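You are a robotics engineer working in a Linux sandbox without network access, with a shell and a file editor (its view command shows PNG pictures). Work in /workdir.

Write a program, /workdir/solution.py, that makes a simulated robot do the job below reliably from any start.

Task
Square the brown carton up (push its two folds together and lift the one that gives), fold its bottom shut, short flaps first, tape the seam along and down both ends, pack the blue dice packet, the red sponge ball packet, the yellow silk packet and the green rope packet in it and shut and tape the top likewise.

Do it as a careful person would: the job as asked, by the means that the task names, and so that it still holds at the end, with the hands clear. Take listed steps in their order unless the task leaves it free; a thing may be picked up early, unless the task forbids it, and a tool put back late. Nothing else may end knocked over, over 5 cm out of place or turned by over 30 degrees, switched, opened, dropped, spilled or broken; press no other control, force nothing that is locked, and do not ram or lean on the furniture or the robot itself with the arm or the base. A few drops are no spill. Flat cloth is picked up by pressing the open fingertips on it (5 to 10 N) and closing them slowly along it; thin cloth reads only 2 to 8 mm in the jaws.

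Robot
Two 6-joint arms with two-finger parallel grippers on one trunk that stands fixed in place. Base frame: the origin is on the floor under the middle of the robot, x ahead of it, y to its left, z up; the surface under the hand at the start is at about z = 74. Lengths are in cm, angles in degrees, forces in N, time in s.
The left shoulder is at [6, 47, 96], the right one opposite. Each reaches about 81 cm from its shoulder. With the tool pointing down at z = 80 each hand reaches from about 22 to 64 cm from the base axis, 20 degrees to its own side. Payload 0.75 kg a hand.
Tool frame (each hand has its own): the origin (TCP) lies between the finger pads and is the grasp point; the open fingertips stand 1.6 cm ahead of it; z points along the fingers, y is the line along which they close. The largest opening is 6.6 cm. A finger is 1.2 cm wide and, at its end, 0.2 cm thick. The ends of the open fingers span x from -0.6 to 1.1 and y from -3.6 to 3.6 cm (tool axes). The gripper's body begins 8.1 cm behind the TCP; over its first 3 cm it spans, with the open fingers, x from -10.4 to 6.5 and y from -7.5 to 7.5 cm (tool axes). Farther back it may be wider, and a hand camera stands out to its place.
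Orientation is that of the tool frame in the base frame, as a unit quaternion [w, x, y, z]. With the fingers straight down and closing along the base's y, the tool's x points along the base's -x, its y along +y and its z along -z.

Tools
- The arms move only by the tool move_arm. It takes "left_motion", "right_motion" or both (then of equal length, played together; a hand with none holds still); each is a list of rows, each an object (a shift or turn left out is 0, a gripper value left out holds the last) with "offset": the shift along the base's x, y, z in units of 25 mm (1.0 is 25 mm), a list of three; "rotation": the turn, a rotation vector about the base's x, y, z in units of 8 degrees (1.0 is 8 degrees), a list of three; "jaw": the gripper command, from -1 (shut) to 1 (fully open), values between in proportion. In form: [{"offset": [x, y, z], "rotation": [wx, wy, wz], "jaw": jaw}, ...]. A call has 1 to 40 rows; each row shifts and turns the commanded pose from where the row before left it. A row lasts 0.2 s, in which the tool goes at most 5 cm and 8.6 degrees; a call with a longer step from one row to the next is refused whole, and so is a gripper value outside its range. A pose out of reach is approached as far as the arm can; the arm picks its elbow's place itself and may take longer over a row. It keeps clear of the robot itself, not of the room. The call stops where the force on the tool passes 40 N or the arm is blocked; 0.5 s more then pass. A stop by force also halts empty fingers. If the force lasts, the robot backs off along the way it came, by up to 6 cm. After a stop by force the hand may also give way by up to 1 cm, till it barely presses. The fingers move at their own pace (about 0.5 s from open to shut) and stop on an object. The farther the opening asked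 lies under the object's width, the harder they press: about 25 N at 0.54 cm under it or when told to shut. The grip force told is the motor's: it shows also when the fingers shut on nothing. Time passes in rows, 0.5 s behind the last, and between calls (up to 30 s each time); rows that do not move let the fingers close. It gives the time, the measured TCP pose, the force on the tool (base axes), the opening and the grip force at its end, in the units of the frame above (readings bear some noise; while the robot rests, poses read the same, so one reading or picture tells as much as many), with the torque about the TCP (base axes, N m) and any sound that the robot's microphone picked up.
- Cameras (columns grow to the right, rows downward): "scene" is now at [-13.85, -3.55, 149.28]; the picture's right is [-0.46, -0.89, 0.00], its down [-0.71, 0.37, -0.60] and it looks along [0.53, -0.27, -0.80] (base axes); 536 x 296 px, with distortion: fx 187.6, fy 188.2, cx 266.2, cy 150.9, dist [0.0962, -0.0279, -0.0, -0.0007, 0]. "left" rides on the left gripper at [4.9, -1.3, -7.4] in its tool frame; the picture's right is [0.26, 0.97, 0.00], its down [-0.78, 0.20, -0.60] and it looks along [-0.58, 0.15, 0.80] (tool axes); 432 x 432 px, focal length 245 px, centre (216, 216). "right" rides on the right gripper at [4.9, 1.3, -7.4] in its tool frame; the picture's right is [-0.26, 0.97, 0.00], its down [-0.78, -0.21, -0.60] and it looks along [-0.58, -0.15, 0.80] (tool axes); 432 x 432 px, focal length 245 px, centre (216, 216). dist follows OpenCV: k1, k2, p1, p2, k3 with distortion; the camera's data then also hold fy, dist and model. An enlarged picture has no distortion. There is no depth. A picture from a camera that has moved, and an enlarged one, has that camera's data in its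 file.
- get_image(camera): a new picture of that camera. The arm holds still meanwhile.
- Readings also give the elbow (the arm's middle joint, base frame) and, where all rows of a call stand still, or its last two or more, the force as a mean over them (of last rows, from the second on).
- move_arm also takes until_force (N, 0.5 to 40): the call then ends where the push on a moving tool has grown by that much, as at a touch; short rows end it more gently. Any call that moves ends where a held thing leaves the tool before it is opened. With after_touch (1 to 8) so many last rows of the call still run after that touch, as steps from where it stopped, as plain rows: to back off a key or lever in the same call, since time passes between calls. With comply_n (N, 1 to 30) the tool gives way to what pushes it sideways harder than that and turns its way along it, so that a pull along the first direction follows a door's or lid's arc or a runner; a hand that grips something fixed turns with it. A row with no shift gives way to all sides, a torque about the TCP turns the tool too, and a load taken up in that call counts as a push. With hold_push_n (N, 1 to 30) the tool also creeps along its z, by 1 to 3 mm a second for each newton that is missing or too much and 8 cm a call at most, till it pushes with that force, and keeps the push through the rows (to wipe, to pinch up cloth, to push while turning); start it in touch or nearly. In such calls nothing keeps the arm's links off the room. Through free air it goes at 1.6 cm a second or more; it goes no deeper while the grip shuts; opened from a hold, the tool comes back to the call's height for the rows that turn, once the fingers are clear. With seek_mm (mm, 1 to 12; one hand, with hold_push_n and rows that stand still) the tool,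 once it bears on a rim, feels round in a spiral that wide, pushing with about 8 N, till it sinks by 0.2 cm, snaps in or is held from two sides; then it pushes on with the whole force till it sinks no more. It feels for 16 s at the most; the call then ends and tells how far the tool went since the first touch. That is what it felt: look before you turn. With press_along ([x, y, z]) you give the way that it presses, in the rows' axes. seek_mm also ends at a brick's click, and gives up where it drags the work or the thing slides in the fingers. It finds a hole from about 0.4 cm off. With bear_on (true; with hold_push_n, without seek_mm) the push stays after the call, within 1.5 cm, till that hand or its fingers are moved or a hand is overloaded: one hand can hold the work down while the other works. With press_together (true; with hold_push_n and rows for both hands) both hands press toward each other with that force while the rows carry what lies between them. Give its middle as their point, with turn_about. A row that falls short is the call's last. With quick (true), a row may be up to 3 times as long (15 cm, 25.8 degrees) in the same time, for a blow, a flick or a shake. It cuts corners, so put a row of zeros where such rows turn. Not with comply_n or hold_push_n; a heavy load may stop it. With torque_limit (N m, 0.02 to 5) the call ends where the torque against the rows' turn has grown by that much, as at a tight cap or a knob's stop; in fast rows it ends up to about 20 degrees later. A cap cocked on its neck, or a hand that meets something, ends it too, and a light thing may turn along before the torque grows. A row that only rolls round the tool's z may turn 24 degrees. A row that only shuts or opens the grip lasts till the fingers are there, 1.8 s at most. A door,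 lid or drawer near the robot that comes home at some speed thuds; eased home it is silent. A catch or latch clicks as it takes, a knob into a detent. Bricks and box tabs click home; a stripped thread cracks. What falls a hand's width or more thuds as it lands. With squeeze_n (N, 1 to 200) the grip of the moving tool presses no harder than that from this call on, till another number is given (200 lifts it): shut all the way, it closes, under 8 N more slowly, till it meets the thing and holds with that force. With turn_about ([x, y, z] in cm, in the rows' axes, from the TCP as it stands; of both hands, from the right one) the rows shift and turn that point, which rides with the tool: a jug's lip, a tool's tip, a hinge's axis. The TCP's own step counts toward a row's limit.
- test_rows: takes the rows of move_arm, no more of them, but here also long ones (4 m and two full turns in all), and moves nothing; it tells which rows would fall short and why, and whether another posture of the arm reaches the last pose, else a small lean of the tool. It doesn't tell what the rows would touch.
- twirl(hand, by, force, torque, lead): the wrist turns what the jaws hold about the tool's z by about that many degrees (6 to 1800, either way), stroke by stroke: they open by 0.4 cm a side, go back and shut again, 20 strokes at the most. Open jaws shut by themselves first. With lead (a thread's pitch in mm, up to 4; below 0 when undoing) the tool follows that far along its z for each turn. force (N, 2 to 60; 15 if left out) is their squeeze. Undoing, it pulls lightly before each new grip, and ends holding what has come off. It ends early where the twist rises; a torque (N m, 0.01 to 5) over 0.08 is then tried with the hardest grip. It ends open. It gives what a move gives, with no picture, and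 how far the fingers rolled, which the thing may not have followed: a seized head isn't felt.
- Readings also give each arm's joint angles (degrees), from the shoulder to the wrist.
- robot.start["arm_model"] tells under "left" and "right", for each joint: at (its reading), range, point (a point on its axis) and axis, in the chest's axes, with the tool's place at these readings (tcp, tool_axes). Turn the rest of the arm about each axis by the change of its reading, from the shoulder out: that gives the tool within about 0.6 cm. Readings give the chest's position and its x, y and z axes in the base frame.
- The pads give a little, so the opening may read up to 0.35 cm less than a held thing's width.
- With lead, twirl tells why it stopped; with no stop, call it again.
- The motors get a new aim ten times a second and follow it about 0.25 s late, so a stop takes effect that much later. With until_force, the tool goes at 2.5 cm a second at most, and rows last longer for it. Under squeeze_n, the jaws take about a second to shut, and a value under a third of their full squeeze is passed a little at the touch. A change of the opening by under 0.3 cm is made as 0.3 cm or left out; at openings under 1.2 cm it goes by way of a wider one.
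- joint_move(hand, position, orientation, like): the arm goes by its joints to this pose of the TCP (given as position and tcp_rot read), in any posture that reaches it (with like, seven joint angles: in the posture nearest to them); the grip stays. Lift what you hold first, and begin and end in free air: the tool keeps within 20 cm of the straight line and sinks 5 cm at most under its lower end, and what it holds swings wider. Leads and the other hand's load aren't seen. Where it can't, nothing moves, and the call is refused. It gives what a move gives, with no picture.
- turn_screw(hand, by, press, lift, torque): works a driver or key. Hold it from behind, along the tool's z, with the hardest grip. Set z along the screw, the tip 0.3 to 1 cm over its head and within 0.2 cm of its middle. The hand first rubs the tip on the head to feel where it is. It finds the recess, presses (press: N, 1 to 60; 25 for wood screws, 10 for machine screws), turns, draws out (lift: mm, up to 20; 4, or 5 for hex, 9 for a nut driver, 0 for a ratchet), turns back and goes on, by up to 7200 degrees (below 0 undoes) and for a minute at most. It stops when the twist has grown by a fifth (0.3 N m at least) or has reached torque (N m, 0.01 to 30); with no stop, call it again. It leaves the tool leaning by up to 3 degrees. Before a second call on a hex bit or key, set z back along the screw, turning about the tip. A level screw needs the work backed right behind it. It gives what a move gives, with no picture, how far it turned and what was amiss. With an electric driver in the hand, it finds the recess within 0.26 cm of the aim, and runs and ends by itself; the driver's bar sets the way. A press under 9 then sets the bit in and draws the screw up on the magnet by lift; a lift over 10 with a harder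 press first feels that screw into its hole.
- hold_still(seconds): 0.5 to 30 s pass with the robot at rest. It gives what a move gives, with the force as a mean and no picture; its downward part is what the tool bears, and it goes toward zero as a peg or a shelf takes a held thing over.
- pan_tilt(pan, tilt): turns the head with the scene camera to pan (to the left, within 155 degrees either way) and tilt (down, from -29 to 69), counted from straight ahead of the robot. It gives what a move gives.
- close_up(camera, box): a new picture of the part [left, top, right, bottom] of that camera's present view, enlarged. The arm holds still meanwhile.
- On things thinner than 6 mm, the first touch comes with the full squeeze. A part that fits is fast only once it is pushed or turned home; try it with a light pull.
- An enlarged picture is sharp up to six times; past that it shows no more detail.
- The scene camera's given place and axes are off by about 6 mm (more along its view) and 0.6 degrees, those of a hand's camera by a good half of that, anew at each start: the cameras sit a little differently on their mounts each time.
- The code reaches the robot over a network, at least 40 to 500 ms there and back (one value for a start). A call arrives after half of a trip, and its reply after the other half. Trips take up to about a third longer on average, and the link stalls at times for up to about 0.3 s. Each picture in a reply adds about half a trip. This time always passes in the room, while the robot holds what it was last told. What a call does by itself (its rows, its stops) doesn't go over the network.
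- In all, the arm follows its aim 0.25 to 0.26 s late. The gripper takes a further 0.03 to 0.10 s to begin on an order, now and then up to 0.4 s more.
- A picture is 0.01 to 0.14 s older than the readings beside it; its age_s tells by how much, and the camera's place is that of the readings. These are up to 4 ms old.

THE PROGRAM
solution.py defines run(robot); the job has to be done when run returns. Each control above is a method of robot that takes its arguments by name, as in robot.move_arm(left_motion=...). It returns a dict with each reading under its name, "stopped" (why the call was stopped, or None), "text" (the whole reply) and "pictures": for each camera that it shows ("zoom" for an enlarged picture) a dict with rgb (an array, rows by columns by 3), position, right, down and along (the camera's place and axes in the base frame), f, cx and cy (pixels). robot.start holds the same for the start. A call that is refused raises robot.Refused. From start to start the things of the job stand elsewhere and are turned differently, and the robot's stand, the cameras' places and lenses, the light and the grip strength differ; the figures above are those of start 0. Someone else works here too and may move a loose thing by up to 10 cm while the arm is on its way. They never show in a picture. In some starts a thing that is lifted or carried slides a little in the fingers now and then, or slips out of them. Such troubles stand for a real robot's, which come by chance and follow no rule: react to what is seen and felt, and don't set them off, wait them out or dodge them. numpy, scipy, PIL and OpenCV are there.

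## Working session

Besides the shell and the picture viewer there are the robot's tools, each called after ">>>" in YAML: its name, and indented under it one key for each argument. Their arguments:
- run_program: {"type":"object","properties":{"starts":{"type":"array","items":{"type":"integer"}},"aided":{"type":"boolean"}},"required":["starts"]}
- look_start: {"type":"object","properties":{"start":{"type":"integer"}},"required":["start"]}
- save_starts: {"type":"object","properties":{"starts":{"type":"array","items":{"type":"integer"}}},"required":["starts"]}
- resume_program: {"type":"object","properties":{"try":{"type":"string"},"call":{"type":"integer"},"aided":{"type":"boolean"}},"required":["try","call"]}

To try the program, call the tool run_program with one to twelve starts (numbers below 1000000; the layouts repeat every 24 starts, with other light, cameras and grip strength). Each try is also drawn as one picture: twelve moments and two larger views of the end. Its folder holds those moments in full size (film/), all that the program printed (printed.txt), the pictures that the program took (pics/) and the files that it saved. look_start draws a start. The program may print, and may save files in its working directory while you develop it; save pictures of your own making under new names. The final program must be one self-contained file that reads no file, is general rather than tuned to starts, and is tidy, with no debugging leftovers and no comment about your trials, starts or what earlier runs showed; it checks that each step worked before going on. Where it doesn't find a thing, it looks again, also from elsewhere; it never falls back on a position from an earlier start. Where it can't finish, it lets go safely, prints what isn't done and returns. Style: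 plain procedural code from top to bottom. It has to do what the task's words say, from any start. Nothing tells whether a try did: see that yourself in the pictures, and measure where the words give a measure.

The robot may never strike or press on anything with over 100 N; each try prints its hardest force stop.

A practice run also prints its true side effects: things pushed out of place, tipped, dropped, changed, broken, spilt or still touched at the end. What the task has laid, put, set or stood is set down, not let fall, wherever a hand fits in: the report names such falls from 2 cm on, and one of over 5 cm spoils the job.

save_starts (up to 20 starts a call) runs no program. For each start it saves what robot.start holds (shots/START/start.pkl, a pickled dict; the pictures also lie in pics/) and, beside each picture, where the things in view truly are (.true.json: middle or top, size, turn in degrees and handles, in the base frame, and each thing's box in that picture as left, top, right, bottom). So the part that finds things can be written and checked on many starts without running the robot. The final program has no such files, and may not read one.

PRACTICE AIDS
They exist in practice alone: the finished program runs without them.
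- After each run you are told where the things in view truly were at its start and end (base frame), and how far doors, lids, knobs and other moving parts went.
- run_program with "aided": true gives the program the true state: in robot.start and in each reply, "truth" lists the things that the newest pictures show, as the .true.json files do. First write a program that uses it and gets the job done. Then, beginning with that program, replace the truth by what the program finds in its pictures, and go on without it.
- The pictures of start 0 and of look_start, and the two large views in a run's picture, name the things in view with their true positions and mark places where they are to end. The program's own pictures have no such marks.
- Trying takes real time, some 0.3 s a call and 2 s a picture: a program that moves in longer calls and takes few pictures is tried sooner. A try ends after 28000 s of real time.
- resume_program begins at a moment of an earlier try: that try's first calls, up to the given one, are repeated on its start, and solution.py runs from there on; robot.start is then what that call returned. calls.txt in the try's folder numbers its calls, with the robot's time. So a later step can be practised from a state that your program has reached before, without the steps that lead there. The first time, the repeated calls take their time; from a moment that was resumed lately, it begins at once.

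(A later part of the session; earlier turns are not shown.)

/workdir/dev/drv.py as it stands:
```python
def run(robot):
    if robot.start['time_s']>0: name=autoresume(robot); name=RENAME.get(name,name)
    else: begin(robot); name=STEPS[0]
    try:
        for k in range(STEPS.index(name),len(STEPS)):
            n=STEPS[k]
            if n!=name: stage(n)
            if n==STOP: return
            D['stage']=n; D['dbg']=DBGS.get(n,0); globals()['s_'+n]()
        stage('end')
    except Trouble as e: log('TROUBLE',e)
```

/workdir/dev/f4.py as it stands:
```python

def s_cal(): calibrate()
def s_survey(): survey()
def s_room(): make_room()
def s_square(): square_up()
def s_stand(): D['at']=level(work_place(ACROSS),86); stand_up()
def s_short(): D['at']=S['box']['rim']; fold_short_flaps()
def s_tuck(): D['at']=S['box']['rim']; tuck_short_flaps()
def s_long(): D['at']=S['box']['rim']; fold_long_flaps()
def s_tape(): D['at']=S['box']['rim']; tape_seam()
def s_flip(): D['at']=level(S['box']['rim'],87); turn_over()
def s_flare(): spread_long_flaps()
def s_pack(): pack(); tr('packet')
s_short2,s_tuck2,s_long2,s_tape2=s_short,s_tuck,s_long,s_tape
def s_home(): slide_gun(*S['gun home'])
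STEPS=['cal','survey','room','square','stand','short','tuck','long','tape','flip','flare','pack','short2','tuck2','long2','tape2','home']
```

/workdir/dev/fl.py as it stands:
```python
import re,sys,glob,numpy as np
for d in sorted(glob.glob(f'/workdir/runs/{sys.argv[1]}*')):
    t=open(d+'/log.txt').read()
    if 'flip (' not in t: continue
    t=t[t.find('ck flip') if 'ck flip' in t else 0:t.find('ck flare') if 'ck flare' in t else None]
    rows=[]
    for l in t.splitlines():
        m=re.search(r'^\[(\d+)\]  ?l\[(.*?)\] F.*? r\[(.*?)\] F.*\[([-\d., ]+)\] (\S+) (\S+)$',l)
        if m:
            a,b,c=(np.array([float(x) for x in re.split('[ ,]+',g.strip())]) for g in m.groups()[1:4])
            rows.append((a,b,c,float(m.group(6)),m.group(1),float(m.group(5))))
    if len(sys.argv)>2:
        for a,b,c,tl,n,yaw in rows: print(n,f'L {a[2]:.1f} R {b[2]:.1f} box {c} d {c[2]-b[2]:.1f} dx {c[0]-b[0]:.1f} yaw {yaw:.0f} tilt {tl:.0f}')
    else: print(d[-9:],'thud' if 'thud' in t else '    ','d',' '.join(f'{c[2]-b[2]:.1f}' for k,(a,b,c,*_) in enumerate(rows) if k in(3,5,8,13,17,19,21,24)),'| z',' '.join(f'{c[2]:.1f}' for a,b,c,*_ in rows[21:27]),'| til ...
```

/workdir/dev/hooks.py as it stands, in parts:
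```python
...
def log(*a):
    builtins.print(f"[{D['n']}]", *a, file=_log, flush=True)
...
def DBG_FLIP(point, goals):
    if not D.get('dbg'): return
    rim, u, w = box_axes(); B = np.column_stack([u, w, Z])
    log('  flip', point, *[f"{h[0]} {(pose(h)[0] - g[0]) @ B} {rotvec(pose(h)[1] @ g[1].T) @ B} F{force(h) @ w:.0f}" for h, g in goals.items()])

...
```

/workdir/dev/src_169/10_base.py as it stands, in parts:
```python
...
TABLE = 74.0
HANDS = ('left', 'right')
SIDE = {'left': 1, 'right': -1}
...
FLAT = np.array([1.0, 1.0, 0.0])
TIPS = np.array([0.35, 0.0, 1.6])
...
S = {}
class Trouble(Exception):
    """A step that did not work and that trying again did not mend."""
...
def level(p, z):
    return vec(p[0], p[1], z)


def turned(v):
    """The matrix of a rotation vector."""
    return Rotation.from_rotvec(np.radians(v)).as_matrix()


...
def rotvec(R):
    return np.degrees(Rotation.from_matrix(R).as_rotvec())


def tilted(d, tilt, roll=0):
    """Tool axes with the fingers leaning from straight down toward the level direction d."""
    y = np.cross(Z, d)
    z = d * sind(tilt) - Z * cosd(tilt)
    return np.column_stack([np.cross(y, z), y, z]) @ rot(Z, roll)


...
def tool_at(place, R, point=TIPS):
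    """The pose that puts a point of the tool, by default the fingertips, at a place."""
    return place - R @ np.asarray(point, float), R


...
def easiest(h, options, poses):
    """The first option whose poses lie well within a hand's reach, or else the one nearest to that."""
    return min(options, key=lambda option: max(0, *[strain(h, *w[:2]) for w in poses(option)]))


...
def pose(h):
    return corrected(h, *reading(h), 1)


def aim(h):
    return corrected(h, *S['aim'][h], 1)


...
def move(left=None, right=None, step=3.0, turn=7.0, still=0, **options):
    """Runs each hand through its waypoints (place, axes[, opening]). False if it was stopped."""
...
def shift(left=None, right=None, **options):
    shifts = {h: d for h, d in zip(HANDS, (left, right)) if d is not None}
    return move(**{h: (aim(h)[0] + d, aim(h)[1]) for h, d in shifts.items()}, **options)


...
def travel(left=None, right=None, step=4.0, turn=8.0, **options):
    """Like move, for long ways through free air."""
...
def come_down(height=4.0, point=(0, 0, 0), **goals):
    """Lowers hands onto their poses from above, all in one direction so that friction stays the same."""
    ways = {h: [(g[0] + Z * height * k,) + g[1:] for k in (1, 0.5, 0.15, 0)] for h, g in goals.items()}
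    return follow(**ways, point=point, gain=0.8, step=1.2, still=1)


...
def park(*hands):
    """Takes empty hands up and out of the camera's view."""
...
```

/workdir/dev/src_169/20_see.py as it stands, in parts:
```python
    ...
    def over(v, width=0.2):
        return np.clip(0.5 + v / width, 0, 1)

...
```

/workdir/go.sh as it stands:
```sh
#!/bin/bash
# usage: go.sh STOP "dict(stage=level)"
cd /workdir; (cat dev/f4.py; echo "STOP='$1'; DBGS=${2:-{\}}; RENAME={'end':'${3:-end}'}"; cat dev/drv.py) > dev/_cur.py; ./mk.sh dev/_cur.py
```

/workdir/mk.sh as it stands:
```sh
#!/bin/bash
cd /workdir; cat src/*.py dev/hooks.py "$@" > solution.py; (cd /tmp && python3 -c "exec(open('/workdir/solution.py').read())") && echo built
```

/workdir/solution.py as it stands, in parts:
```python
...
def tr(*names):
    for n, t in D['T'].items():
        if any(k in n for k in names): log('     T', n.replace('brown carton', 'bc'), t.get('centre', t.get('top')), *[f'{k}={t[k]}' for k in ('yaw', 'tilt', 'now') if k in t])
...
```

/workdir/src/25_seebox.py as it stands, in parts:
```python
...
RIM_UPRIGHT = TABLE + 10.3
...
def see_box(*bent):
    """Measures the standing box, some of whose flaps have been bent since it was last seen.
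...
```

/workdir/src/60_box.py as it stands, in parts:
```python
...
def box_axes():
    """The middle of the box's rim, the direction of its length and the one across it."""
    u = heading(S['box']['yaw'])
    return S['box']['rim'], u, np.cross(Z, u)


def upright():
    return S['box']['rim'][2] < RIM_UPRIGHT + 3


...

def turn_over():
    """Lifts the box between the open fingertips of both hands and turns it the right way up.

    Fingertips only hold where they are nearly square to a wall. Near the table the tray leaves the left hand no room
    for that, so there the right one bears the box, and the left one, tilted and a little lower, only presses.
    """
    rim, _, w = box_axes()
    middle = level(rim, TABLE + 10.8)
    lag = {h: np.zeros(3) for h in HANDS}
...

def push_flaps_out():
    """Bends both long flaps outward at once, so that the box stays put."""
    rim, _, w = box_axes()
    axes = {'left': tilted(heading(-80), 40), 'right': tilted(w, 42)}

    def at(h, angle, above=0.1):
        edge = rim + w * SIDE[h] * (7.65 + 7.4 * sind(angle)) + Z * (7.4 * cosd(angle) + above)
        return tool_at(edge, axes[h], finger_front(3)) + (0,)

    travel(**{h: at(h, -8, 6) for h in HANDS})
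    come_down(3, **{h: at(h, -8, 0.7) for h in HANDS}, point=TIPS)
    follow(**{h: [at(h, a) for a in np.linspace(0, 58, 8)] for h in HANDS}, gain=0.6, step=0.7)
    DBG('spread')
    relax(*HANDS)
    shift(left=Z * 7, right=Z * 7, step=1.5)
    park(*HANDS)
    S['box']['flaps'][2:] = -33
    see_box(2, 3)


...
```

```bash
cd /workdir && cat src/20_see.py | sed -n 1,215p
```

```text
# ---------------------------------------------------------------- finding things in pictures

# Length, width and height of each packet.
PACKETS = {'blue': (8.5, 4.2, 2.8), 'red': (7.8, 4.6, 3.8), 'yellow': (11, 3.6, 2.4), 'green': (9.5, 4, 3.4)}
TRAY_FLOOR = TABLE + 0.6


def block(x, y, z):
    return np.array([(a, b, c) for a in x for b in y for c in z], float)


def drum(x, y, radius, z):
    return np.array([vec(x, y, c) + heading(a) * radius for a in range(0, 360, 15) for c in z])


# The tape gun in its own axes: x from the handle to the roller, z along the roll's axis.
GUN_HANDLE = block((-15.35, -3.3), (-2.9, -0.7), (-1.5, 1.5))
GUN_HUB = drum(3.5, 0.75, 3.7, (2.5,))
GUN_ROLL = drum(3.5, 0.75, 5.5, (-2.4, 2.4))
GUN_PLATE = np.array([(-4, -3.1, -2.9), (-4, 2.5, -2.9), (6.1, 2.9, -2.9), (14.8, -4.7, -2.9), (14, -5.6, -2.9)])
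GUN_ROLLER = vec(14.1, -5.0, 0)
GUN_TAPE = np.vstack([drum(14.1, -5.0, 1.25, (-2.4, 2.4)), block((7.6,), (4.4,), (-2.4, 2.4))])
GUN_HEIGHT = TABLE + 2.9

# How the gun can lie, by its turn about its x: hub up, plate up or on either edge. With its pitch and height then.
GUN_FACES = {0: (0, 2.9), 180: (0, 2.9), -90: (21.3, 4.9), 90: (6.5, 4.6)}


def colours(rgb):
    """Maps of what each pixel of a picture looks like, mostly from 0 to 1."""
    logs = np.log(cv2.GaussianBlur(rgb.astype(np.float32), (0, 0), 0.7) + 4)
    r, b = logs[..., 0] - logs[..., 1], logs[..., 2] - logs[..., 1]
    light = np.log(rgb.astype(np.float32).sum(-1) + 12)

    def over(v, width=0.2):
        return np.clip(0.5 + v / width, 0, 1)

    def unprinted(v):
        return cv2.morphologyEx(v, cv2.MORPH_CLOSE, cv2.getStructuringElement(cv2.MORPH_ELLIPSE, (11, 11)))

    wood = S.get('wood', vec(0.24, -0.45))
    unlike = np.hypot(r - wood[0], b - wood[1])
    return {'blue packet': unprinted(over(b - r - 0.4)),
            'red packet': unprinted(over(r + b - 0.35) * over(r - 0.3)),
            'yellow packet': unprinted(over(-0.95 - b, 0.4) * over(0.38 - r, 0.1)),
            'green packet': unprinted(over(-0.22 - r) * over(-0.1 - b)),
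            'red': over(r - 0.68),
            'orange': over(r - wood[0] - 0.1, 0.1) * over(wood[1] - 0.15 - b, 0.15),
            'robot': over(0.25 - np.hypot(r, b), 0.1) * over(S.get('glow', 5.7) - 0.5 - light),
            'grey': over(0.5 * wood[0] - 0.5 * wood[1] + 0.03 - r + b, 0.1) * over(0.12 - np.abs(r), 0.06),
            'other': np.clip(unlike / 0.25, 0, 1),
            'card': np.clip((r + b - wood.sum()) / 0.07, -1, 2) * over(0.2 - unlike, 0.1),
            'slot': np.clip(cv2.morphologyEx(light, cv2.MORPH_BLACKHAT, np.ones((11, 11))) / 0.5, 0, 1),
            'light': light, 'r': r, 'b': b}


def sample(image, uv):
    return ndimage.map_coordinates(image, [uv[..., 1], uv[..., 0]], order=1, mode='nearest')


def plan_view(cam, image, middle, half, cell, border=cv2.BORDER_REPLICATE):
    """A map of the picture laid out on the level plane through middle: rows along x, columns along y."""
    x, y = np.mgrid[-half[0]:half[0] + 1, -half[1]:half[1] + 1] * cell
    uv = project(cam, middle + np.stack([x, y, 0 * x], -1)).astype(np.float32)
    return cv2.remap(np.float32(image), uv[..., 0], uv[..., 1], cv2.INTER_LINEAR, borderMode=border)


def match(cam, model, middle, reach, yaws, cell):
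    """The place near middle and the turn at which a model fits a picture best, and how well.

    The model lists (map, weight, convex solids): inside the solids' outline that map is high.
    """
    maps = colours(cam['rgb'])
    size = max(np.linalg.norm(s, axis=1).max() for _, _, solids in model for s in solids)
    half = int(1.2 * size / cell) + 10
    span = (np.ones(2) * reach / cell).astype(int)
    views = [plan_view(cam, maps[name], middle, span + half, cell, cv2.BORDER_CONSTANT) for name, _, _ in model]
    best = None, None, -np.inf
    for yaw in yaws:
        score = 0
        for view, (_, weight, solids) in zip(views, model):
            mask = np.zeros((2 * half + 1,) * 2, np.uint8)
            for solid in solids:
                rays = middle + solid @ rot(Z, yaw).T - cam['place']
                shadow = cam['place'] + rays * (middle[2] - cam['place'][2]) / rays[:, 2:] - middle
                corners = np.round((shadow[:, 1::-1] / cell + half) * 16).astype(np.int32)
                cv2.fillConvexPoly(mask, cv2.convexHull(corners), 255, cv2.LINE_AA, 4)
            mask = mask.astype(np.float32) / 255
            band = mask - cv2.GaussianBlur(mask, (0, 0), 4)
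            score = score + cv2.matchTemplate(view, band, cv2.TM_CCORR) * weight / (band * mask).sum()
        if score.max() > best[2]:
            at = np.unravel_index(score.argmax(), score.shape) - span
            best = middle + vec(*at, 0) * cell, float(yaw), float(score.max())
    return best


def silhouette(cam, solids):
    """How much of each pixel some convex solids cover."""
    mask = np.zeros(cam['rgb'].shape[:2], np.uint8)
    for solid in solids:
        corners = np.round(project(cam, solid) * 16).astype(np.int32)
        cv2.fillConvexPoly(mask, cv2.convexHull(corners), 255, cv2.LINE_AA, 4)
    return mask.astype(np.float32) / 255


def climb(score, x, steps, rounds=9):
    """Goes uphill from x in random directions, in steps that shrink from round to round."""
    chance, best = np.random.default_rng(0), score(x)
    for size in np.geomspace(1, 0.06, rounds):
        for _ in range(14 * len(x)):
            step = chance.normal(size=len(x)) * steps * size * (chance.random(len(x)) < 0.6)
            for trial in (x + step, x - step):
                value = score(trial)
                if value > best:
                    x, best = trial, value
                    break
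    return x, best


def locate(model, middle, reach, yaws, half, least):
    """Finds a model in a wide picture and measures it in a close one. None if it is not there."""
    cam = look_at(middle, min(34, half + 0.6 * np.max(reach)))
    place, yaw, _ = match(cam, model, middle, reach, yaws, 0.4)
    place, yaw, _ = match(cam, model, place, 3, yaw + np.arange(-9, 10, 3), 0.2)
    if np.max(reach) > 6:
        cam = look_at(place, half)
    place, yaw, score = match(cam, model, place, 1.5, yaw + np.arange(-4, 4.1, 1), 0.12)
    return (place, yaw) if score > least else None


def flat_model():
    """The flat carton: a sheet with two slots between its flaps, which tell its left from its right."""
    slots = [block((-3.75, -3.25), (5.1 * s, 12.4 * s), (0.4,)) for s in (1, -1)]
    crease = block((-3.75, -3.25), (-4.5, 4.5), (0.4,))
    sheet = block((-18.5, 18.5), (-12.45, 12.45), (-0.5, 0))
    return [('card', 0.6, [sheet]), ('slot', 0.5, slots), ('slot', -0.3, [crease])]


def gun_model(face):
    """What shows of the gun when it lies one of its four ways."""
    pitch, height = GUN_FACES[face]
    R = rot(vec(0, -1, 0), pitch) @ rot(vec(1, 0, 0), face)
    handle, hub, roll, tape, plate = (solid @ R.T + Z * (TABLE + height - GUN_HEIGHT)
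                                      for solid in (GUN_HANDLE, GUN_HUB, GUN_ROLL, GUN_TAPE, GUN_PLATE))
    if face == 0:
        return [('red', 0.7, [handle, hub]), ('orange', 0.3, [roll]), ('grey', -0.3, [hub])]
    if face == 180:
        return [('red', 0.45, [handle]), ('orange', 0.3, [roll]), ('grey', 0.35, [plate])]
    return [('red', 0.5, [handle]), ('orange', 0.5, [roll, tape])]


def packet_model(name):
    return [(name + ' packet', 1, [block(*[(-v / 2, v / 2) for v in PACKETS[name]])])]


def tray_model():
    return [('other', 1, [block((-9.9, 9.9), (-12.9, 12.9), (0,))])]


def find_flat():
    """The middle of the flat carton and the heading from its left fold to its right one."""
    return locate(flat_model(), vec(45, -18, TABLE + 0.7), (18, 28), range(0, 360, 6), 19, 0.3)


def find_gun():
    """The gun's middle, its heading and the way that it lies."""
    def best(cam, *search):
        return max((match(cam, gun_model(face), *search) + (face,) for face in GUN_FACES), key=lambda fit: fit[2])

    middle = vec(48, -41, GUN_HEIGHT)
    place, yaw, _, _ = best(look_at(middle, 34), middle, (26, 37), range(0, 360, 10), 0.4)
    cam = look_at(place, 15)
    place, yaw, _, face = best(cam, place, 6, yaw + np.arange(-28, 29, 4), 0.2)
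    place, yaw, score = match(cam, gun_model(face), place, 1.5, yaw + np.arange(-4, 4.1), 0.12)
    log('     score', round(score, 2), face)
    on_box = 'box' in S and clearance([place + heading(yaw) * 3.5], S['box']['rim'], S['box']['yaw'], BOX_HALF) < 0
    return (place, yaw, face) if score > (0.28 if face else 0.35) and not on_box else None


def gun_near(place, yaw, face):
    """The gun as the right hand's camera sees it from above its handle, if that is about where it was expected."""
    cam = hand_view('right')
    model = [('red', 1, [GUN_HANDLE @ rot(vec(1, 0, 0), face)])]
    found, turn, _ = match(cam, model, place, 3, yaw + np.arange(-6, 7, 3), 0.2)
    found, turn, score = match(cam, model, found, 1, turn + np.arange(-2, 2.1), 0.12)
    return (found, turn) if score > 0.45 and norm(found - place) < 2.5 else (place, yaw)


def gun_lies_at(place, yaw):
    """Whether the gun's roll still shows at its place, with a hand over its handle."""
    model = [('red', 0.5, [GUN_HUB]), ('orange', 0.5, [GUN_ROLL])]
    found, _, score = match(look_at(place, 14), model, place, 5, [yaw], 0.2)
    return score < 0.25 or norm(found - place) < 1.3


def find_packet(name, middle, reach, floor):
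    """A packet's middle and the heading of its length."""
    middle = level(middle, floor + PACKETS[name][2] / 2)
    return locate(packet_model(name), middle, reach, range(0, 180, 12), 10, 0.3)


def find_table_edge(cam):
    """The x at which the table's top begins."""
    middle = vec(30, -15, TABLE)
    maps = colours(cam['rgb'])
    other, light = (plan_view(cam, maps[k], middle, (24, 70), 0.5) for k in ('other', 'light'))
    off = np.flatnonzero(((other > 0.7) | (light < np.median(light[-10:]) - 0.35)).mean(1) > 0.75)
    return middle[0] + 0.5 * (off[-1] - 23) if len(off) else middle[0] - 12
```

```bash
cd /workdir && cp -r src dev/src_173 && python3 - <<'P'
s=open('src/60_box.py').read()
a=s.index('def turn_over():'); b=s.index('def push_flaps_out():')
new='''def roll_box():
    """Lifts the box between the open fingertips of both hands and rolls it over. Gives the roll that it got to.

    Fingertips only hold where they are nearly square to a wall. Near the table the tray leaves the left hand no room
    for that, so there the right one bears the box, and the left one, tilted and a little lower, only presses.
    """
    rim, _, w = box_axes()
    middle = level(rim, TABLE + 10.8)
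    lag = {h: np.zeros(3) for h in HANDS}
    twist = {h: np.eye(3) for h in HANDS}

    def placed(h, dip, roll, height, low=0.0, off=0.0):
        height = max(height - 0.03 * dip * low, -4.4) if h == 'left' else height
        place = middle + Z * height + w * SIDE[h] * (7.85 + off)
        return tool_at(place, tilted(-w * SIDE[h], 90 - dip * low, roll * SIDE[h])) + (6.6,)

    dips = {'left': easiest('left', (40, 35, 30), lambda dip: [placed('left', dip, 180, 0, 1, -1.5)]), 'right': 8}

    def at(h, *point):
        return placed(h, dips[h], *point)

    def carry(*point):
        """Both hands have to stay on one axis, or the box slips. Gives how far apart the fingertips then are."""
        goals = {h: at(h, *point) for h in HANDS}
        for _ in range(3):
            if move(**{h: (g[0] + lag[h], twist[h] @ g[1]) for h, g in goals.items()}, step=1, turn=6, still=1,
                    hold_push_n=9, press_together=True):
                for h, g in goals.items():
                    p, R = pose(h)
                    miss = (g[0] - p) * (FLAT if point[1] < -2 else 1)
                    lag[h] = np.clip(lag[h] + 0.7 * (miss - w * (miss @ w)), -5, 5)
                    twist[h] = turned(0.6 * rotvec(g[1] @ R.T)) @ twist[h]
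                break
            move(left=aim('left'), right=aim('right'), still=5, hold_push_n=9, press_together=True)
            if apart() < 13:
                break
        DBG_FLIP(point, goals)
        return apart()

    def apart():
        return sum((pose(h)[0] + pose(h)[1] @ TIPS) @ w * SIDE[h] for h in HANDS)

    log('dips', dips)
    travel(**{h: at(h, 180, 17, 1, 4) for h in HANDS})
    come_down(8, **{h: at(h, 180, 0, 1, 1.8) for h in HANDS}, point=TIPS)
    shift(left=-w * 2.3, right=w * 2.3, step=0.5, still=2)
    lag.update({h: aim(h)[0] - at(h, 180, 0, 1)[0] for h in HANDS})
    way = [(180, height, low) for height, low in zip((0, 0, 0, 2, 4, 5.5, 7, 8, 8.5), (1, 1, 1, 1, 0.8, 0.6, 0.4, 0.25, 0.1))]
    way += [(roll, 9, 0) for roll in range(180, 361, 20)]
    way += [(360, height, low) for height, low in zip((6, 3, 0.5, -1.5, -3, -4, -4.8), (0.2, 0.55, 0.85, 1, 1, 1, 1))]
    for roll, height, low in way:
        k = carry(roll, height, low)
        log('apart', round(k, 1))
        if k < 13:
            break
    shift(left=w * 2.5 + Z * 1.5, right=Z * 0.5 - w * 2.5, step=0.5)
    shift(left=w * 2 + Z * 2, right=Z * 2 - w * 1.5, step=0.7)
    shift(**{h: w * 3 * SIDE[h] + Z * (100 - aim(h)[0][2]) for h in HANDS}, step=2)
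    park(*HANDS)
    return roll


def turn_over():
    for _ in range(3):
        if roll_box() > 270:
            S['box'].update(rim=level(S['box']['rim'], RIM_UPRIGHT), flaps=np.zeros(4), skew=0.0, strip=False)
        see_box()
        if upright():
            return
    raise Trouble('the box slips from between the hands')


'''
open('src/60_box.py','w').write(s[:a]+new+s[b:])
P
grep -n "def DBG_FLIP" -A14 dev/hooks.py; grep -n "STOP row" dev/hooks.py; ./go.sh flare "dict(flip=3)"
```

```text
164:def DBG_FLIP(point, goals):
165-    if not D.get('dbg'): return
166-    rim, u, w = box_axes(); B = np.column_stack([u, w, Z])
167-    log('  flip', point, *[f"{h[0]} {(pose(h)[0] - g[0]) @ B} {rotvec(pose(h)[1] @ g[1].T) @ B} F{force(h) @ w:.0f}" for h, g in goals.items()])
168-
169-def from_picture(robot, run, n):
170-    r = pickle.load(open(f'/workdir/runs/{run}/p{n:04d}.pkl', 'rb'))
171-    cks = [pickle.load(open(f, 'rb')) for f in glob.glob(f'/workdir/runs/{run}/ck_*.pkl')]
172-    s, d = max((c for c in cks if c[1]['n'] <= n), key=lambda c: c[1]['n'])
173-    S['hand looks'] = False; S['bearing'] = {}; S.update(s); S.update(r['S']); D.update(n=n, T=r['T'], stage='tape', seen=r['seen']); S['robot'] = robot; S['reply'] = robot.start
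174-
175-def _box_after(r, cam, expected, *a):
176-    f, fit = r; keep = S.get('box'); S['box'] = f
177-    try:
178-        t = true_box(); e = '' if f['lying'] else f"err {(f['rim'] - t['rim'])[:2]}"
built
```

>>> resume_program:
  try: "173_start129"
  call: 473
  aided: true

```text
start 129: the program ran to its end; ended at 1047 s after 70 calls; force stops 1, the hardest at 40 N; side effects: none; picture: runs/174_start129/film.png
truly, at the start (base frame, cm): blue dice packet middle [61.9, 8.3, 76.0], turned 106.0 degrees; brown carton inside top [43.5, -22.0, 81.8], turned -90.0 degrees; red sponge ball packet middle [56.8, 1.5, 76.5], turned 101.0 degrees; yellow silk packet middle [49.2, 4.8, 75.8], turned 105.0 degrees; green rope packet middle [44.1, -0.5, 76.3], turned 100.0 degrees; brown carton back bottom flap middle [39.1, -37.0, 75.1], turned to 0.0 degrees (shut 90.0, open 0.0); brown carton back wall middle [48.0, -37.0, 75.1], turned to 178.0 degrees (shut 90.0, open 0.0); brown carton front bottom flap middle [39.1, -22.0, 74.2], turned to 0.0 degrees (shut 90.0, open 0.0); brown carton left bottom flap middle [39.5, -18.5, 74.8], turned to 0.0 degrees (shut 90.0, open 0.0); brown carton back top flap middle [56.9, -37.0, 75.1], turned to 0.0 degrees (shut 90.0, open 0.0); brown carton left wall middle [48.0, -18.5, 74.8], turned to 2.0 degrees (shut 90.0, open 0.0); brown carton front top flap middle [56.9, -22.0, 74.2], turned to 0.0 degrees (shut 90.0, open 0.0); brown carton left top flap middle [56.5, -18.5, 74.8], turned to 0.0 degrees (shut 90.0, open 0.0); red tape gun middle [56.0, -58.0, 76.9], turned 10.0 degrees
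truly, at the end (base frame, cm): brown carton middle [39.6, -28.1, 79.3], turned 173.0 degrees; blue dice packet middle [61.9, 8.3, 76.0], turned 106.0 degrees; red sponge ball packet middle [56.8, 1.5, 76.5], turned 101.0 degrees; yellow silk packet middle [49.2, 4.8, 75.8], turned 105.0 degrees; green rope packet middle [44.1, -0.5, 76.3], turned 100.0 degrees; brown carton front top flap middle [39.6, -28.0, 88.1], turned to 0.4 degrees (shut 90.0, open 0.0); brown carton right top flap middle [29.2, -19.1, 87.7], turned to -0.0 degrees (shut 90.0, open 0.0); red tape gun middle [44.7, -61.5, 76.9], turned 4.0 degrees; brown carton right wall middle [29.2, -19.0, 79.3], turned to 88.4 degrees (shut 90.0, open 0.0); brown carton left top flap middle [51.4, -21.8, 87.7], turned to 0.0 degrees (shut 90.0, open 0.0); brown carton front bottom flap middle [40.0, -24.3, 74.2], turned to 89.9 degrees (shut 90.0, open 0.0); brown carton right bottom flap middle [33.0, -19.4, 74.7], turned to 91.7 degrees (shut 90.0, open 0.0); brown carton back top flap middle [41.1, -12.7, 88.1], turned to -0.3 degrees (shut 90.0, open 0.0); brown carton left wall middle [51.4, -21.8, 79.3], turned to 88.4 degrees (shut 90.0, open 0.0)
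truly, parts that move: brown carton back bottom flap turns from 90 (shut) to 0 (open) degrees: 0 at the start, -2 to 90.9 on the way, 90.3 at the end; brown carton back wall turns from 90 (shut) to 0 (open) degrees: 178 at the start, 45 to 178 on the way, 91.6 at the end; brown carton front bottom flap turns from 90 (shut) to 0 (open) degrees: 0 at the start, -2 to 90.8 on the way, 89.9 at the end; brown carton left bottom flap turns from 90 (shut) to 0 (open) degrees: 0 at the start, 0 to 172 on the way, 93.7 at the end; brown carton back top flap turns from 90 (shut) to 0 (open) degrees: 0 at the start, -3.1 to 2.6 on the way, -0.3 at the end; brown carton left wall turns from 90 (shut) to 0 (open) degrees: 2 at the start, 2 to 135 on the way, 88.4 at the end; brown carton front top flap turns from 90 (shut) to 0 (open) degrees: 0 at the start, 0 to 5.9 on the way, 0.4 at the end; brown carton left top flap turns from 90 (shut) to 0 (open) degrees: 0 at the start, 0 to 0 on the way, 0 at the end
```

```bash
cd /workdir; grep -v "^\[[0-9]*\]      A" runs/174_start129/log.txt | grep "flip (\|STOP\|apart\|dips\|>>" | cut -c1-170 | paste - - | cut -c1-200; python3 dev/fl.py 174 v
```

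```text
[473] dips {'left': 30, 'right': 8}	[482]   flip (180, 0, 1) l [ 1.1  0.6 -0.8] [1.5 0.2 1.1] F18 r [ 0.5  0.  -0. ] [-0.3  0.5 -1.3] F-9
[482] apart 16.3	[484]   flip (180, 0, 1) l [ 0.9  0.7 -1.2] [1.1 0.2 0.8] F-2 r [ 0.5  0.2 -0. ] [-0.2  0.4 -1. ] F-10
[484] apart 16.2	[486]   flip (180, 0, 1) l [ 0.8  0.9 -1.6] [1.3 0.5 1.1] F0 r [ 0.4  0.4 -0. ] [-0.2  0.4 -0.8] F-14
[486] apart 16.2	[488]   flip (180, 2, 1) l [ 1.2  1.  -1.3] [ 0.9 -0.3  1.2] F3 r [ 0.5  0.7 -0.3] [-0.2  0.5 -1. ] F-16
[488] apart 16.0	[490]   flip (180, 4, 0.8) l [ 1.3  1.2 -0.6] [ 0.6 -0.1  1.5] F-2 r [ 0.4  0.8 -0.2] [-0.2 -0.1 -1. ] F-17
[490] apart 16.1	[492]   flip (180, 5.5, 0.6) l [1.  1.2 0. ] [0.  0.2 1.8] F1 r [0.3 0.9 0. ] [-0.2  0.1 -0.6] F-18
[492] apart 16.0	[494]   flip (180, 7, 0.4) l [0.6 1.1 0.6] [-0.5  0.2  0.9] F7 r [ 0.   0.9 -0.1] [-0.1  0.1 -0.1] F-19
[494] apart 15.9	[496]   flip (180, 8, 0.25) l [0.5 1.1 0.8] [-0.8  0.4  0.9] F9 r [ 0.1  0.9 -0. ] [-0.2 -0.  -0.3] F-19
[496] apart 15.9	[498]   flip (180, 8.5, 0.1) l [0.4 1.  2.1] [-1.4 -0.4  0.7] F13 r [-0.1  1.   0.1] [ 0.2 -0.1  0. ] F-19
[498] apart 15.7	[500]   flip (180, 9, 0) l [0.3 1.2 0.3] [-0.1  0.4  0.2] F23 r [-0.2  1.1 -0.1] [0.  0.7 0.3] F-17
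[500] apart 15.8	[502]   flip (200, 9, 0) l [0.2 1.2 0.3] [-0.6  0.3  0.1] F24 r [-0.3  1.2 -0. ] [0.1 0.6 0.3] F-17
[502] apart 15.8	[504]   flip (220, 9, 0) l [0.2 1.3 0.3] [-0.6  0.4  0.1] F23 r [-0.3  1.2 -0. ] [-0.1  0.6  0.6] F-16
[504] apart 15.8	[506]   flip (240, 9, 0) l [0.1 1.3 0.4] [-0.6 -0.1 -0.1] F21 r [-0.2  1.2 -0.2] [-0.3  0.1  0.4] F-16
[506] apart 15.8	[508]   flip (260, 9, 0) l [0.1 1.3 0.4] [-0.6  0.2 -0.2] F22 r [-0.   1.2 -0.2] [-0.3  0.5  0. ] F-17
[508] apart 15.8	[510]   flip (280, 9, 0) l [0.1 1.2 0.3] [-0.7  0.  -0.2] F22 r [ 0.3  1.1 -0.3] [-0.3  0.2 -0.7] F-16
[510] apart 15.8	[512]   flip (300, 9, 0) l [-0.4  0.8 -0.1] [ 0.2 -0.4 -0.8] F16 r [ 0.9  0.7 -0.1] [ 0.2 -0.5 -2.1] F-16
[512] apart 15.8	[514]   flip (320, 9, 0) l [-0.8  0.5 -0.6] [ 0.7 -0.6 -1.3] F16 r [0.9 0.4 0.6] [ 0.6 -0.7 -1.6] F-16
[514] apart 15.8	[516]   flip (340, 9, 0) l [-0.7  0.4 -0.9] [ 1.2  0.1 -1.1] F17 r [0.4 0.3 0.4] [ 0.6 -0.4 -0.8] F-14
[516] apart 15.8	[518]   flip (360, 9, 0) l [-0.4  0.4 -0.8] [ 0.8 -0.  -0.4] F13 r [0.2 0.3 0.4] [ 0.6 -0.4 -0.4] F-15
[518] apart 15.8	[520]   flip (360, 6, 0.2) l [-0.6  0.2  0.5] [-0.1 -0.5 -0.7] F13 r [-0.1  0.1  0.6] [ 0.7 -1.4 -0.2] F-14
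[520] apart 15.8	[522]   flip (360, 3, 0.55) l [-0.7  0.2 -0.3] [ 0.4  0.4 -0.7] F26 r [-0.2 -0.   0.2] [ 0.3 -0.3  0.1] F-17
[522] apart 15.9	[524]   flip (360, 0.5, 0.85) l [1.  1.3 0.2] [0.2 0.5 1.5] F23 r [-1.3  0.8 -0.1] [-0.2  0.6  2.7] F-12
[524] apart 16.2	[526]   flip (360, -1.5, 1) l [ 0.4  1.2 -0.1] [0.1 0.3 1. ] F23 r [-0.5  0.8 -0. ] [0.1 0.1 1.3] F-14
[526] apart 16.1	[528]   flip (360, -3, 1) l [0.2 1.2 0. ] [ 0.1 -0.   0.2] F22 r [-0.3  0.8 -0.1] [-0.4  0.7  0.6] F-13
[528] apart 16.1	[530]   flip (360, -4, 1) l [0.2 1.2 0.3] [-0.  -0.   0.2] F11 r [-0.   0.9  0.4] [ 0.7 -1.3  0.7] F-13
[530] apart 16.1	[532]   flip (360, -4.8, 1) l [0.2 1.3 0.1] [ 0.1 -0.7  0. ] F25 r [0.1 0.9 0.5] [ 0.1  0.5 -0.1] F-18
[532] apart 16.1	
480 L 83.2 R 84.8 box [ 39.2 -28.1  86.6] d 1.8 dx -0.7 yaw -8 tilt 90
482 L 83.1 R 84.7 box [ 39.4 -28.   86.6] d 1.9 dx -0.7 yaw -8 tilt 90
484 L 82.7 R 84.8 box [ 39.3 -27.8  86.6] d 1.8 dx -0.8 yaw -9 tilt 90
486 L 82.2 R 84.8 box [ 39.3 -27.7  86.7] d 1.9 dx -0.7 yaw -9 tilt 90
488 L 84.6 R 86.5 box [ 39.5 -27.2  88.4] d 1.9 dx -0.7 yaw -10 tilt 97
490 L 87.5 R 88.6 box [ 39.4 -27.2  90.5] d 1.9 dx -0.7 yaw -10 tilt 96
492 L 89.8 R 90.3 box [ 39.3 -27.2  92.2] d 1.9 dx -0.7 yaw -9 tilt 94
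494 L 92.1 R 91.7 box [ 39.  -27.2  93.6] d 1.9 dx -0.7 yaw -9 tilt 90
496 L 93.4 R 92.8 box [ 39.  -27.2  94.6] d 1.8 dx -0.7 yaw -8 tilt 89
498 L 95.3 R 93.4 box [ 38.9 -27.3  95.2] d 1.8 dx -0.7 yaw -9 tilt 84
500 L 94.1 R 93.7 box [ 38.8 -27.   95.6] d 1.9 dx -0.7 yaw -9 tilt 90
502 L 94.1 R 93.8 box [ 38.1 -26.8  95.2] d 1.4 dx -1.3 yaw -9 tilt 91
504 L 94.2 R 93.8 box [ 37.7 -26.7  94.5] d 0.7 dx -1.7 yaw -8 tilt 92
506 L 94.2 R 93.6 box [ 37.5 -26.6  93.5] d -0.1 dx -2.0 yaw -8 tilt 91
508 L 94.2 R 93.6 box [ 37.8 -26.7  92.6] d -1.0 dx -1.9 yaw -6 tilt 91
510 L 94.1 R 93.5 box [ 38.4 -26.9  91.8] d -1.7 dx -1.6 yaw 168 tilt 90
512 L 93.6 R 93.7 box [ 39.6 -27.7  91.6] d -2.1 dx -1.0 yaw 169 tilt 93
514 L 93.1 R 94.4 box [ 40.2 -28.2  91.8] d -2.6 dx -0.3 yaw 170 tilt 96
516 L 92.9 R 94.3 box [ 40.6 -28.2  91.6] d -2.7 dx 0.6 yaw 171 tilt 95
518 L 93.0 R 94.2 box [ 41.1 -28.3  91.8] d -2.4 dx 1.3 yaw 171 tilt 94
520 L 91.1 R 91.4 box [ 40.9 -28.4  89. ] d -2.4 dx 1.4 yaw 170 tilt 90
522 L 87.0 R 88.0 box [ 40.7 -28.5  85.6] d -2.4 dx 1.4 yaw 170 tilt 93
524 L 84.7 R 85.2 box [ 39.5 -27.5  82.7] d -2.5 dx 1.2 yaw 173 tilt 94
526 L 82.3 R 83.3 box [ 40.4 -27.7  80.8] d -2.5 dx 1.2 yaw 172 tilt 96
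528 L 80.9 R 81.7 box [ 40.7 -27.5  79.3] d -2.4 dx 1.3 yaw 172 tilt 90
530 L 80.7 R 81.2 box [ 40.8 -27.4  79.2] d -2.0 dx 1.2 yaw 172 tilt 90
532 L 80.5 R 80.5 box [ 40.8 -27.4  79.2] d -1.3 dx 1.1 yaw 171 tilt 90
534 L 80.6 R 80.3 box [ 39.9 -28.   79.2] d -1.1 dx 1.1 yaw 173 tilt 90
536 L 83.0 R 82.0 box [ 39.6 -28.1  79.3] d -2.7 dx 1.5 yaw 173 tilt 90
538 L 95.4 R 99.2 box [ 39.6 -28.1  79.3] d -19.9 dx 2.0 yaw 173 tilt 90
```

```bash
cd /workdir && ./go.sh pack "dict(flip=1)" && cat >> solution.py <<'P'
_F=DBG_FLIP; _once=set()
def DBG_FLIP(point, goals):
    _F(point, goals)
    for key in ((180,4,0.8),(340,9,0)):
        if tuple(point)==key and key not in _once:
            _once.add(key); w=box_axes()[2]; log('LET GO',key); shift(left=w*1.5,right=-w*1.5,step=1,still=3)
P
```

```text
built
```

>>> resume_program:
  try: "173_start129"
  call: 473
  aided: true

```text
start 129: the program ran to its end; ended at 1071 s after 60 calls; force stops 0; side effects: none; picture: runs/175_start129/film.png
truly, at the start (base frame, cm): blue dice packet middle [61.9, 8.3, 76.0], turned 106.0 degrees; brown carton inside top [43.5, -22.0, 81.8], turned -90.0 degrees; red sponge ball packet middle [56.8, 1.5, 76.5], turned 101.0 degrees; yellow silk packet middle [49.2, 4.8, 75.8], turned 105.0 degrees; green rope packet middle [44.1, -0.5, 76.3], turned 100.0 degrees; brown carton back bottom flap middle [39.1, -37.0, 75.1], turned to 0.0 degrees (shut 90.0, open 0.0); brown carton back wall middle [48.0, -37.0, 75.1], turned to 178.0 degrees (shut 90.0, open 0.0); brown carton front bottom flap middle [39.1, -22.0, 74.2], turned to 0.0 degrees (shut 90.0, open 0.0); brown carton left bottom flap middle [39.5, -18.5, 74.8], turned to 0.0 degrees (shut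 90.0, open 0.0); brown carton back top flap middle [56.9, -37.0, 75.1], turned to 0.0 degrees (shut 90.0, open 0.0); brown carton left wall middle [48.0, -18.5, 74.8], turned to 2.0 degrees (shut 90.0, open 0.0); brown carton front top flap middle [56.9, -22.0, 74.2], turned to 0.0 degrees (shut 90.0, open 0.0); brown carton left top flap middle [56.5, -18.5, 74.8], turned to 0.0 degrees (shut 90.0, open 0.0); red tape gun middle [56.0, -58.0, 76.9], turned 10.0 degrees
truly, at the end (base frame, cm): brown carton middle [39.7, -31.4, 79.2], turned 169.0 degrees; blue dice packet middle [61.9, 8.3, 76.0], turned 106.0 degrees; red sponge ball packet middle [56.8, 1.5, 76.5], turned 101.0 degrees; yellow silk packet middle [49.2, 4.8, 75.8], turned 105.0 degrees; green rope packet middle [44.1, -0.5, 76.3], turned 100.0 degrees; brown carton front top flap middle [39.3, -33.1, 87.7], turned to -26.7 degrees (shut 90.0, open 0.0); brown carton right top flap middle [29.9, -21.8, 87.7], turned to -0.0 degrees (shut 90.0, open 0.0); red tape gun middle [44.7, -61.5, 76.9], turned 4.0 degrees; brown carton right wall middle [29.9, -21.8, 79.2], turned to 88.4 degrees (shut 90.0, open 0.0); brown carton left top flap middle [51.9, -25.9, 87.7], turned to 0.0 degrees (shut 90.0, open 0.0); brown carton front bottom flap middle [40.3, -27.7, 74.2], turned to 90.0 degrees (shut 90.0, open 0.0); brown carton right bottom flap middle [33.6, -22.4, 74.7], turned to 91.4 degrees (shut 90.0, open 0.0); brown carton left wall middle [51.9, -25.9, 79.2], turned to 88.4 degrees (shut 90.0, open 0.0); brown carton left bottom flap middle [48.1, -25.3, 74.8], turned to 93.5 degrees (shut 90.0, open 0.0); brown carton back top flap middle [42.7, -13.1, 86.5], turned to -55.4 degrees (shut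 90.0, open 0.0); brown carton back wall middle [42.1, -16.2, 79.2], turned to 91.6 degrees (shut 90.0, open 0.0)
truly, parts that move: brown carton back bottom flap turns from 90 (shut) to 0 (open) degrees: 0 at the start, 0 to 90.9 on the way, 90.2 at the end; brown carton back wall turns from 90 (shut) to 0 (open) degrees: 178 at the start, 91.5 to 178 on the way, 91.6 at the end; brown carton front bottom flap turns from 90 (shut) to 0 (open) degrees: 0 at the start, 0 to 90 on the way, 90 at the end; brown carton left bottom flap turns from 90 (shut) to 0 (open) degrees: 0 at the start, 0 to 97.1 on the way, 93.5 at the end; brown carton back top flap turns from 90 (shut) to 0 (open) degrees: 0 at the start, -101 to 7 on the way, -55.4 at the end; brown carton left wall turns from 90 (shut) to 0 (open) degrees: 2 at the start, 2 to 88.5 on the way, 88.4 at the end; brown carton front top flap turns from 90 (shut) to 0 (open) degrees: 0 at the start, -53.3 to 1.6 on the way, -26.7 at the end; brown carton left top flap turns from 90 (shut) to 0 (open) degrees: 0 at the start, 0 to 0 on the way, 0 at the end
```

```bash
cd /workdir; grep "flip (\|STOP\|apart\|dips\|>>\|LET\|box \[\|TROUB\|thud" runs/175_start129/log.txt | cut -c1-150
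```

```text
[473] dips {'left': 30, 'right': 8}
[480]   flip (180, 0, 1) l [ 1.   0.6 -0.8] [1.4 0.3 1. ] F18 r [ 0.6  0.  -0. ] [-0.6  0.6 -1.2] F-9
[480] apart 16.2
[481]   flip (180, 0, 1) l [ 0.9  0.7 -1. ] [1.  0.1 0.8] F1 r [0.5 0.2 0. ] [-0.1 -0.1 -0.9] F-9
[481] apart 16.2
[482]   flip (180, 0, 1) l [ 0.6  0.8 -1.6] [1.1 0.8 0.8] F-5 r [0.5 0.4 0. ] [-0.  -0.1 -0.7] F-12
[482] apart 16.2
[483]   flip (180, 2, 1) l [ 1.1  1.1 -1.4] [ 1.4 -0.   1.2] F6 r [ 0.2  0.8 -0.4] [ 0.1  0.4 -0.9] F-14
[483] apart 16.0
[484]   flip (180, 4, 0.8) l [ 1.5  1.2 -0.7] [ 0.7 -0.4  1.6] F2 r [ 0.5  0.9 -0.1] [-0.5  0.6 -1.2] F-16
[484] LET GO (180, 4, 0.8)
[485] apart 16.1
[486]   flip (180, 5.5, 0.6) l [1.2 1.2 1.1] [-0.6  0.1  1.9] F22 r [ 0.4  0.8 -0.1] [-0.4  0.2 -1.1] F-19
[486] apart 16.1
[487]   flip (180, 7, 0.4) l [0.7 1.2 0.4] [-0.8 -0.   1.3] F5 r [0.1 0.9 0. ] [ 0.3  0.2 -0.1] F-18
[487] apart 16.0
[488]   flip (180, 8, 0.25) l [0.4 1.2 0.6] [-0.4  0.2  0.7] F11 r [0. 1. 0.] [-0.2  0.3  0.1] F-18
[488] apart 15.9
[489]   flip (180, 8.5, 0.1) l [0.4 1.  1.6] [-1.1 -0.4  0.5] F17 r [-0.1  1.   0.1] [ 0.  -0.3  0.3] F-19
[489] apart 15.7
[490]   flip (180, 9, 0) l [0.3 1.2 0.3] [-0.4  0.5  0.3] F16 r [-0.2  1.2 -0.1] [-0.3  0.5  0.5] F-16
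[490] apart 15.8
[491]   flip (200, 9, 0) l [0.2 1.3 0.2] [-0.7  0.6  0.2] F6 r [-0.3  1.2 -0. ] [-0.1  0.6  0.4] F-13
[491] apart 15.8
[492]   flip (220, 9, 0) l [0.3 1.3 0.4] [-0.6  0.2 -0.2] F11 r [-0.2  1.2  0. ] [-0.1  0.3  0.3] F-15
[492] apart 15.8
[493]   flip (240, 9, 0) l [0.4 1.4 0.3] [-0.5 -0.   0.3] F13 r [-0.2  1.3 -0.1] [-0.3 -0.   0.1] F-16
[493] apart 15.8
[494]   flip (260, 9, 0) l [0.3 1.4 0.4] [-0.8  0.6  0. ] F14 r [-0.   1.3 -0.2] [-0.5  0.4 -0. ] F-15
[494] apart 15.8
[495]   flip (280, 9, 0) l [0.2 1.3 0.3] [-0.3  0.1 -0.5] F15 r [ 0.3  1.1 -0.2] [-0.3 -0.1 -0.9] F-13
[495] apart 15.9
[496]   flip (300, 9, 0) l [-0.1  0.9  0. ] [-0.2 -0.4 -0.7] F12 r [ 0.8  0.8 -0.2] [ 0.1 -0.2 -2. ] F-16
[496] apart 15.8
[497]   flip (320, 9, 0) l [-0.8  0.5 -0.7] [ 0.9 -0.5 -1.5] F14 r [1.  0.5 0.5] [ 0.8 -0.3 -1.9] F-16
[497] apart 15.7
[498]   flip (340, 9, 0) l [-0.6  0.4 -0.9] [ 1.2 -0.6 -1.2] F20 r [0.5 0.4 0.6] [ 0.8 -0.3 -1. ] F-16
[498] LET GO (340, 9, 0)
[499] apart 15.7
[500]   flip (360, 9, 0) l [-0.5  0.4 -0.7] [ 1.1  1.  -0.5] F20 r [0.1 0.3 0.6] [ 0.8 -1.4 -0.3] F-18
[500] apart 15.8
[501]   flip (360, 6, 0.2) l [-0.7  0.3  0.7] [-0.4 -0.2 -0.9] F20 r [-0.2  0.1  0.4] [ 0.5 -0.6 -0.1] F-15
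[501] apart 15.8
[502]   flip (360, 3, 0.55) l [-0.6  0.5 -0.4] [ 0.6  0.7 -0.1] F22 r [-0.8  0.2  0. ] [ 0.1 -0.1  1.4] F-14
[502] apart 16.0
[503]   flip (360, 0.5, 0.85) l [0.8 1.3 0.1] [ 0.2 -0.1  0.9] F22 r [-1.1  0.8 -0.1] [-0.   0.7  2.5] F-12
[503] apart 16.1
[504]   flip (360, -1.5, 1) l [0.2 1.2 0. ] [-0.1  0.1  0.5] F20 r [-0.3  0.8  0. ] [-0.2  0.1  0.9] F-13
[504] apart 16.1
[505]   flip (360, -3, 1) l [ 0.2  1.3 -0.1] [0.2 0.  0.5] F25 r [-0.1  0.9 -0. ] [-0.3 -0.6  0.8] F-15
[505] apart 16.1
[506]   flip (360, -4, 1) l [ 0.1  1.3 -0.2] [ 0.4 -0.3  0.2] F22 r [-0.   0.9  0.3] [ 0.6 -0.1  0.5] F-15
[506] apart 16.1
[507]   flip (360, -4.8, 1) l [ 0.2  1.3 -0.1] [ 0.2 -1.  -0.1] F21 r [-0.   0.9  0.4] [ 0.4  0.5 -0.2] F-15
[507] apart 16.1
[515] box [ 40.4 -20.1  84.3] -7 fit 0.80 err [-0.1  0.3] 0 skew -1/-1 [-6  1 -1  0] [0 0 0 1]
[533] box [ 41.  -23.8  84.3] -10 fit 0.91 err [0.1 0. ] 1 skew -2/-2 [ -4   1 -59 -27] [  0   0 -55 -27]
```

```bash
cd /workdir && ./go.sh flare "dict(flip=1)" && cat >> solution.py <<'P'
_F=DBG_FLIP; _once=set()
def DBG_FLIP(point, goals):
    _F(point, goals)
    for key in ((180,4,0.8),(340,9,0)):
        if tuple(point)==key and key not in _once:
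            _once.add(key); w=box_axes()[2]; log('LET GO',key); shift(left=w*4,right=-w*4,step=1,still=5); tr('')
P
```

```text
built
```

>>> resume_program:
  try: "173_start129"
  call: 473
  aided: true

```text
start 129: the program ran to its end; ended at 1028 s after 35 calls; force stops 0; side effects: none; picture: runs/176_start129/film.png
truly, at the start (base frame, cm): blue dice packet middle [61.9, 8.3, 76.0], turned 106.0 degrees; brown carton inside top [43.5, -22.0, 81.8], turned -90.0 degrees; red sponge ball packet middle [56.8, 1.5, 76.5], turned 101.0 degrees; yellow silk packet middle [49.2, 4.8, 75.8], turned 105.0 degrees; green rope packet middle [44.1, -0.5, 76.3], turned 100.0 degrees; brown carton back bottom flap middle [39.1, -37.0, 75.1], turned to 0.0 degrees (shut 90.0, open 0.0); brown carton back wall middle [48.0, -37.0, 75.1], turned to 178.0 degrees (shut 90.0, open 0.0); brown carton front bottom flap middle [39.1, -22.0, 74.2], turned to 0.0 degrees (shut 90.0, open 0.0); brown carton left bottom flap middle [39.5, -18.5, 74.8], turned to 0.0 degrees (shut 90.0, open 0.0); brown carton back top flap middle [56.9, -37.0, 75.1], turned to 0.0 degrees (shut 90.0, open 0.0); brown carton left wall middle [48.0, -18.5, 74.8], turned to 2.0 degrees (shut 90.0, open 0.0); brown carton front top flap middle [56.9, -22.0, 74.2], turned to 0.0 degrees (shut 90.0, open 0.0); brown carton left top flap middle [56.5, -18.5, 74.8], turned to 0.0 degrees (shut 90.0, open 0.0); red tape gun middle [56.0, -58.0, 76.9], turned 10.0 degrees
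truly, at the end (base frame, cm): brown carton middle [37.6, -30.4, 79.3], turned 169.0 degrees; blue dice packet middle [61.9, 8.3, 76.0], turned 106.0 degrees; red sponge ball packet middle [56.8, 1.5, 76.5], turned 101.0 degrees; yellow silk packet middle [49.2, 4.8, 75.8], turned 105.0 degrees; green rope packet middle [44.1, -0.5, 76.3], turned 100.0 degrees; brown carton front top flap middle [37.6, -30.3, 88.1], turned to 1.4 degrees (shut 90.0, open 0.0); brown carton right top flap middle [27.8, -20.8, 87.7], turned to -0.0 degrees (shut 90.0, open 0.0); red tape gun middle [44.7, -61.5, 76.9], turned 4.0 degrees; brown carton left top flap middle [49.8, -24.9, 87.7], turned to -0.0 degrees (shut 90.0, open 0.0); brown carton right wall middle [27.9, -20.7, 79.2], turned to 88.4 degrees (shut 90.0, open 0.0); brown carton front bottom flap middle [38.3, -26.7, 74.2], turned to 89.9 degrees (shut 90.0, open 0.0); brown carton back top flap middle [40.1, -15.3, 88.1], turned to 1.3 degrees (shut 90.0, open 0.0); brown carton right bottom flap middle [31.6, -21.4, 74.8], turned to 92.9 degrees (shut 90.0, open 0.0); brown carton left wall middle [49.8, -24.9, 79.2], turned to 88.4 degrees (shut 90.0, open 0.0); brown carton left bottom flap middle [46.1, -24.3, 74.7], turned to 92.6 degrees (shut 90.0, open 0.0); brown carton back wall middle [40.1, -15.2, 79.2], turned to 91.6 degrees (shut 90.0, open 0.0)
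truly, parts that move: brown carton back bottom flap turns from 90 (shut) to 0 (open) degrees: 0 at the start, 0 to 90.9 on the way, 90.4 at the end; brown carton back wall turns from 90 (shut) to 0 (open) degrees: 178 at the start, 91.6 to 178 on the way, 91.6 at the end; brown carton front bottom flap turns from 90 (shut) to 0 (open) degrees: 0 at the start, 0 to 90 on the way, 89.9 at the end; brown carton left bottom flap turns from 90 (shut) to 0 (open) degrees: 0 at the start, 0 to 97.1 on the way, 92.6 at the end; brown carton back top flap turns from 90 (shut) to 0 (open) degrees: 0 at the start, 0 to 10.7 on the way, 1.3 at the end; brown carton left wall turns from 90 (shut) to 0 (open) degrees: 2 at the start, 2 to 88.4 on the way, 88.4 at the end; brown carton front top flap turns from 90 (shut) to 0 (open) degrees: 0 at the start, 0 to 10.8 on the way, 1.4 at the end; brown carton left top flap turns from 90 (shut) to 0 (open) degrees: 0 at the start, 0 to 0 on the way, -0 at the end
```

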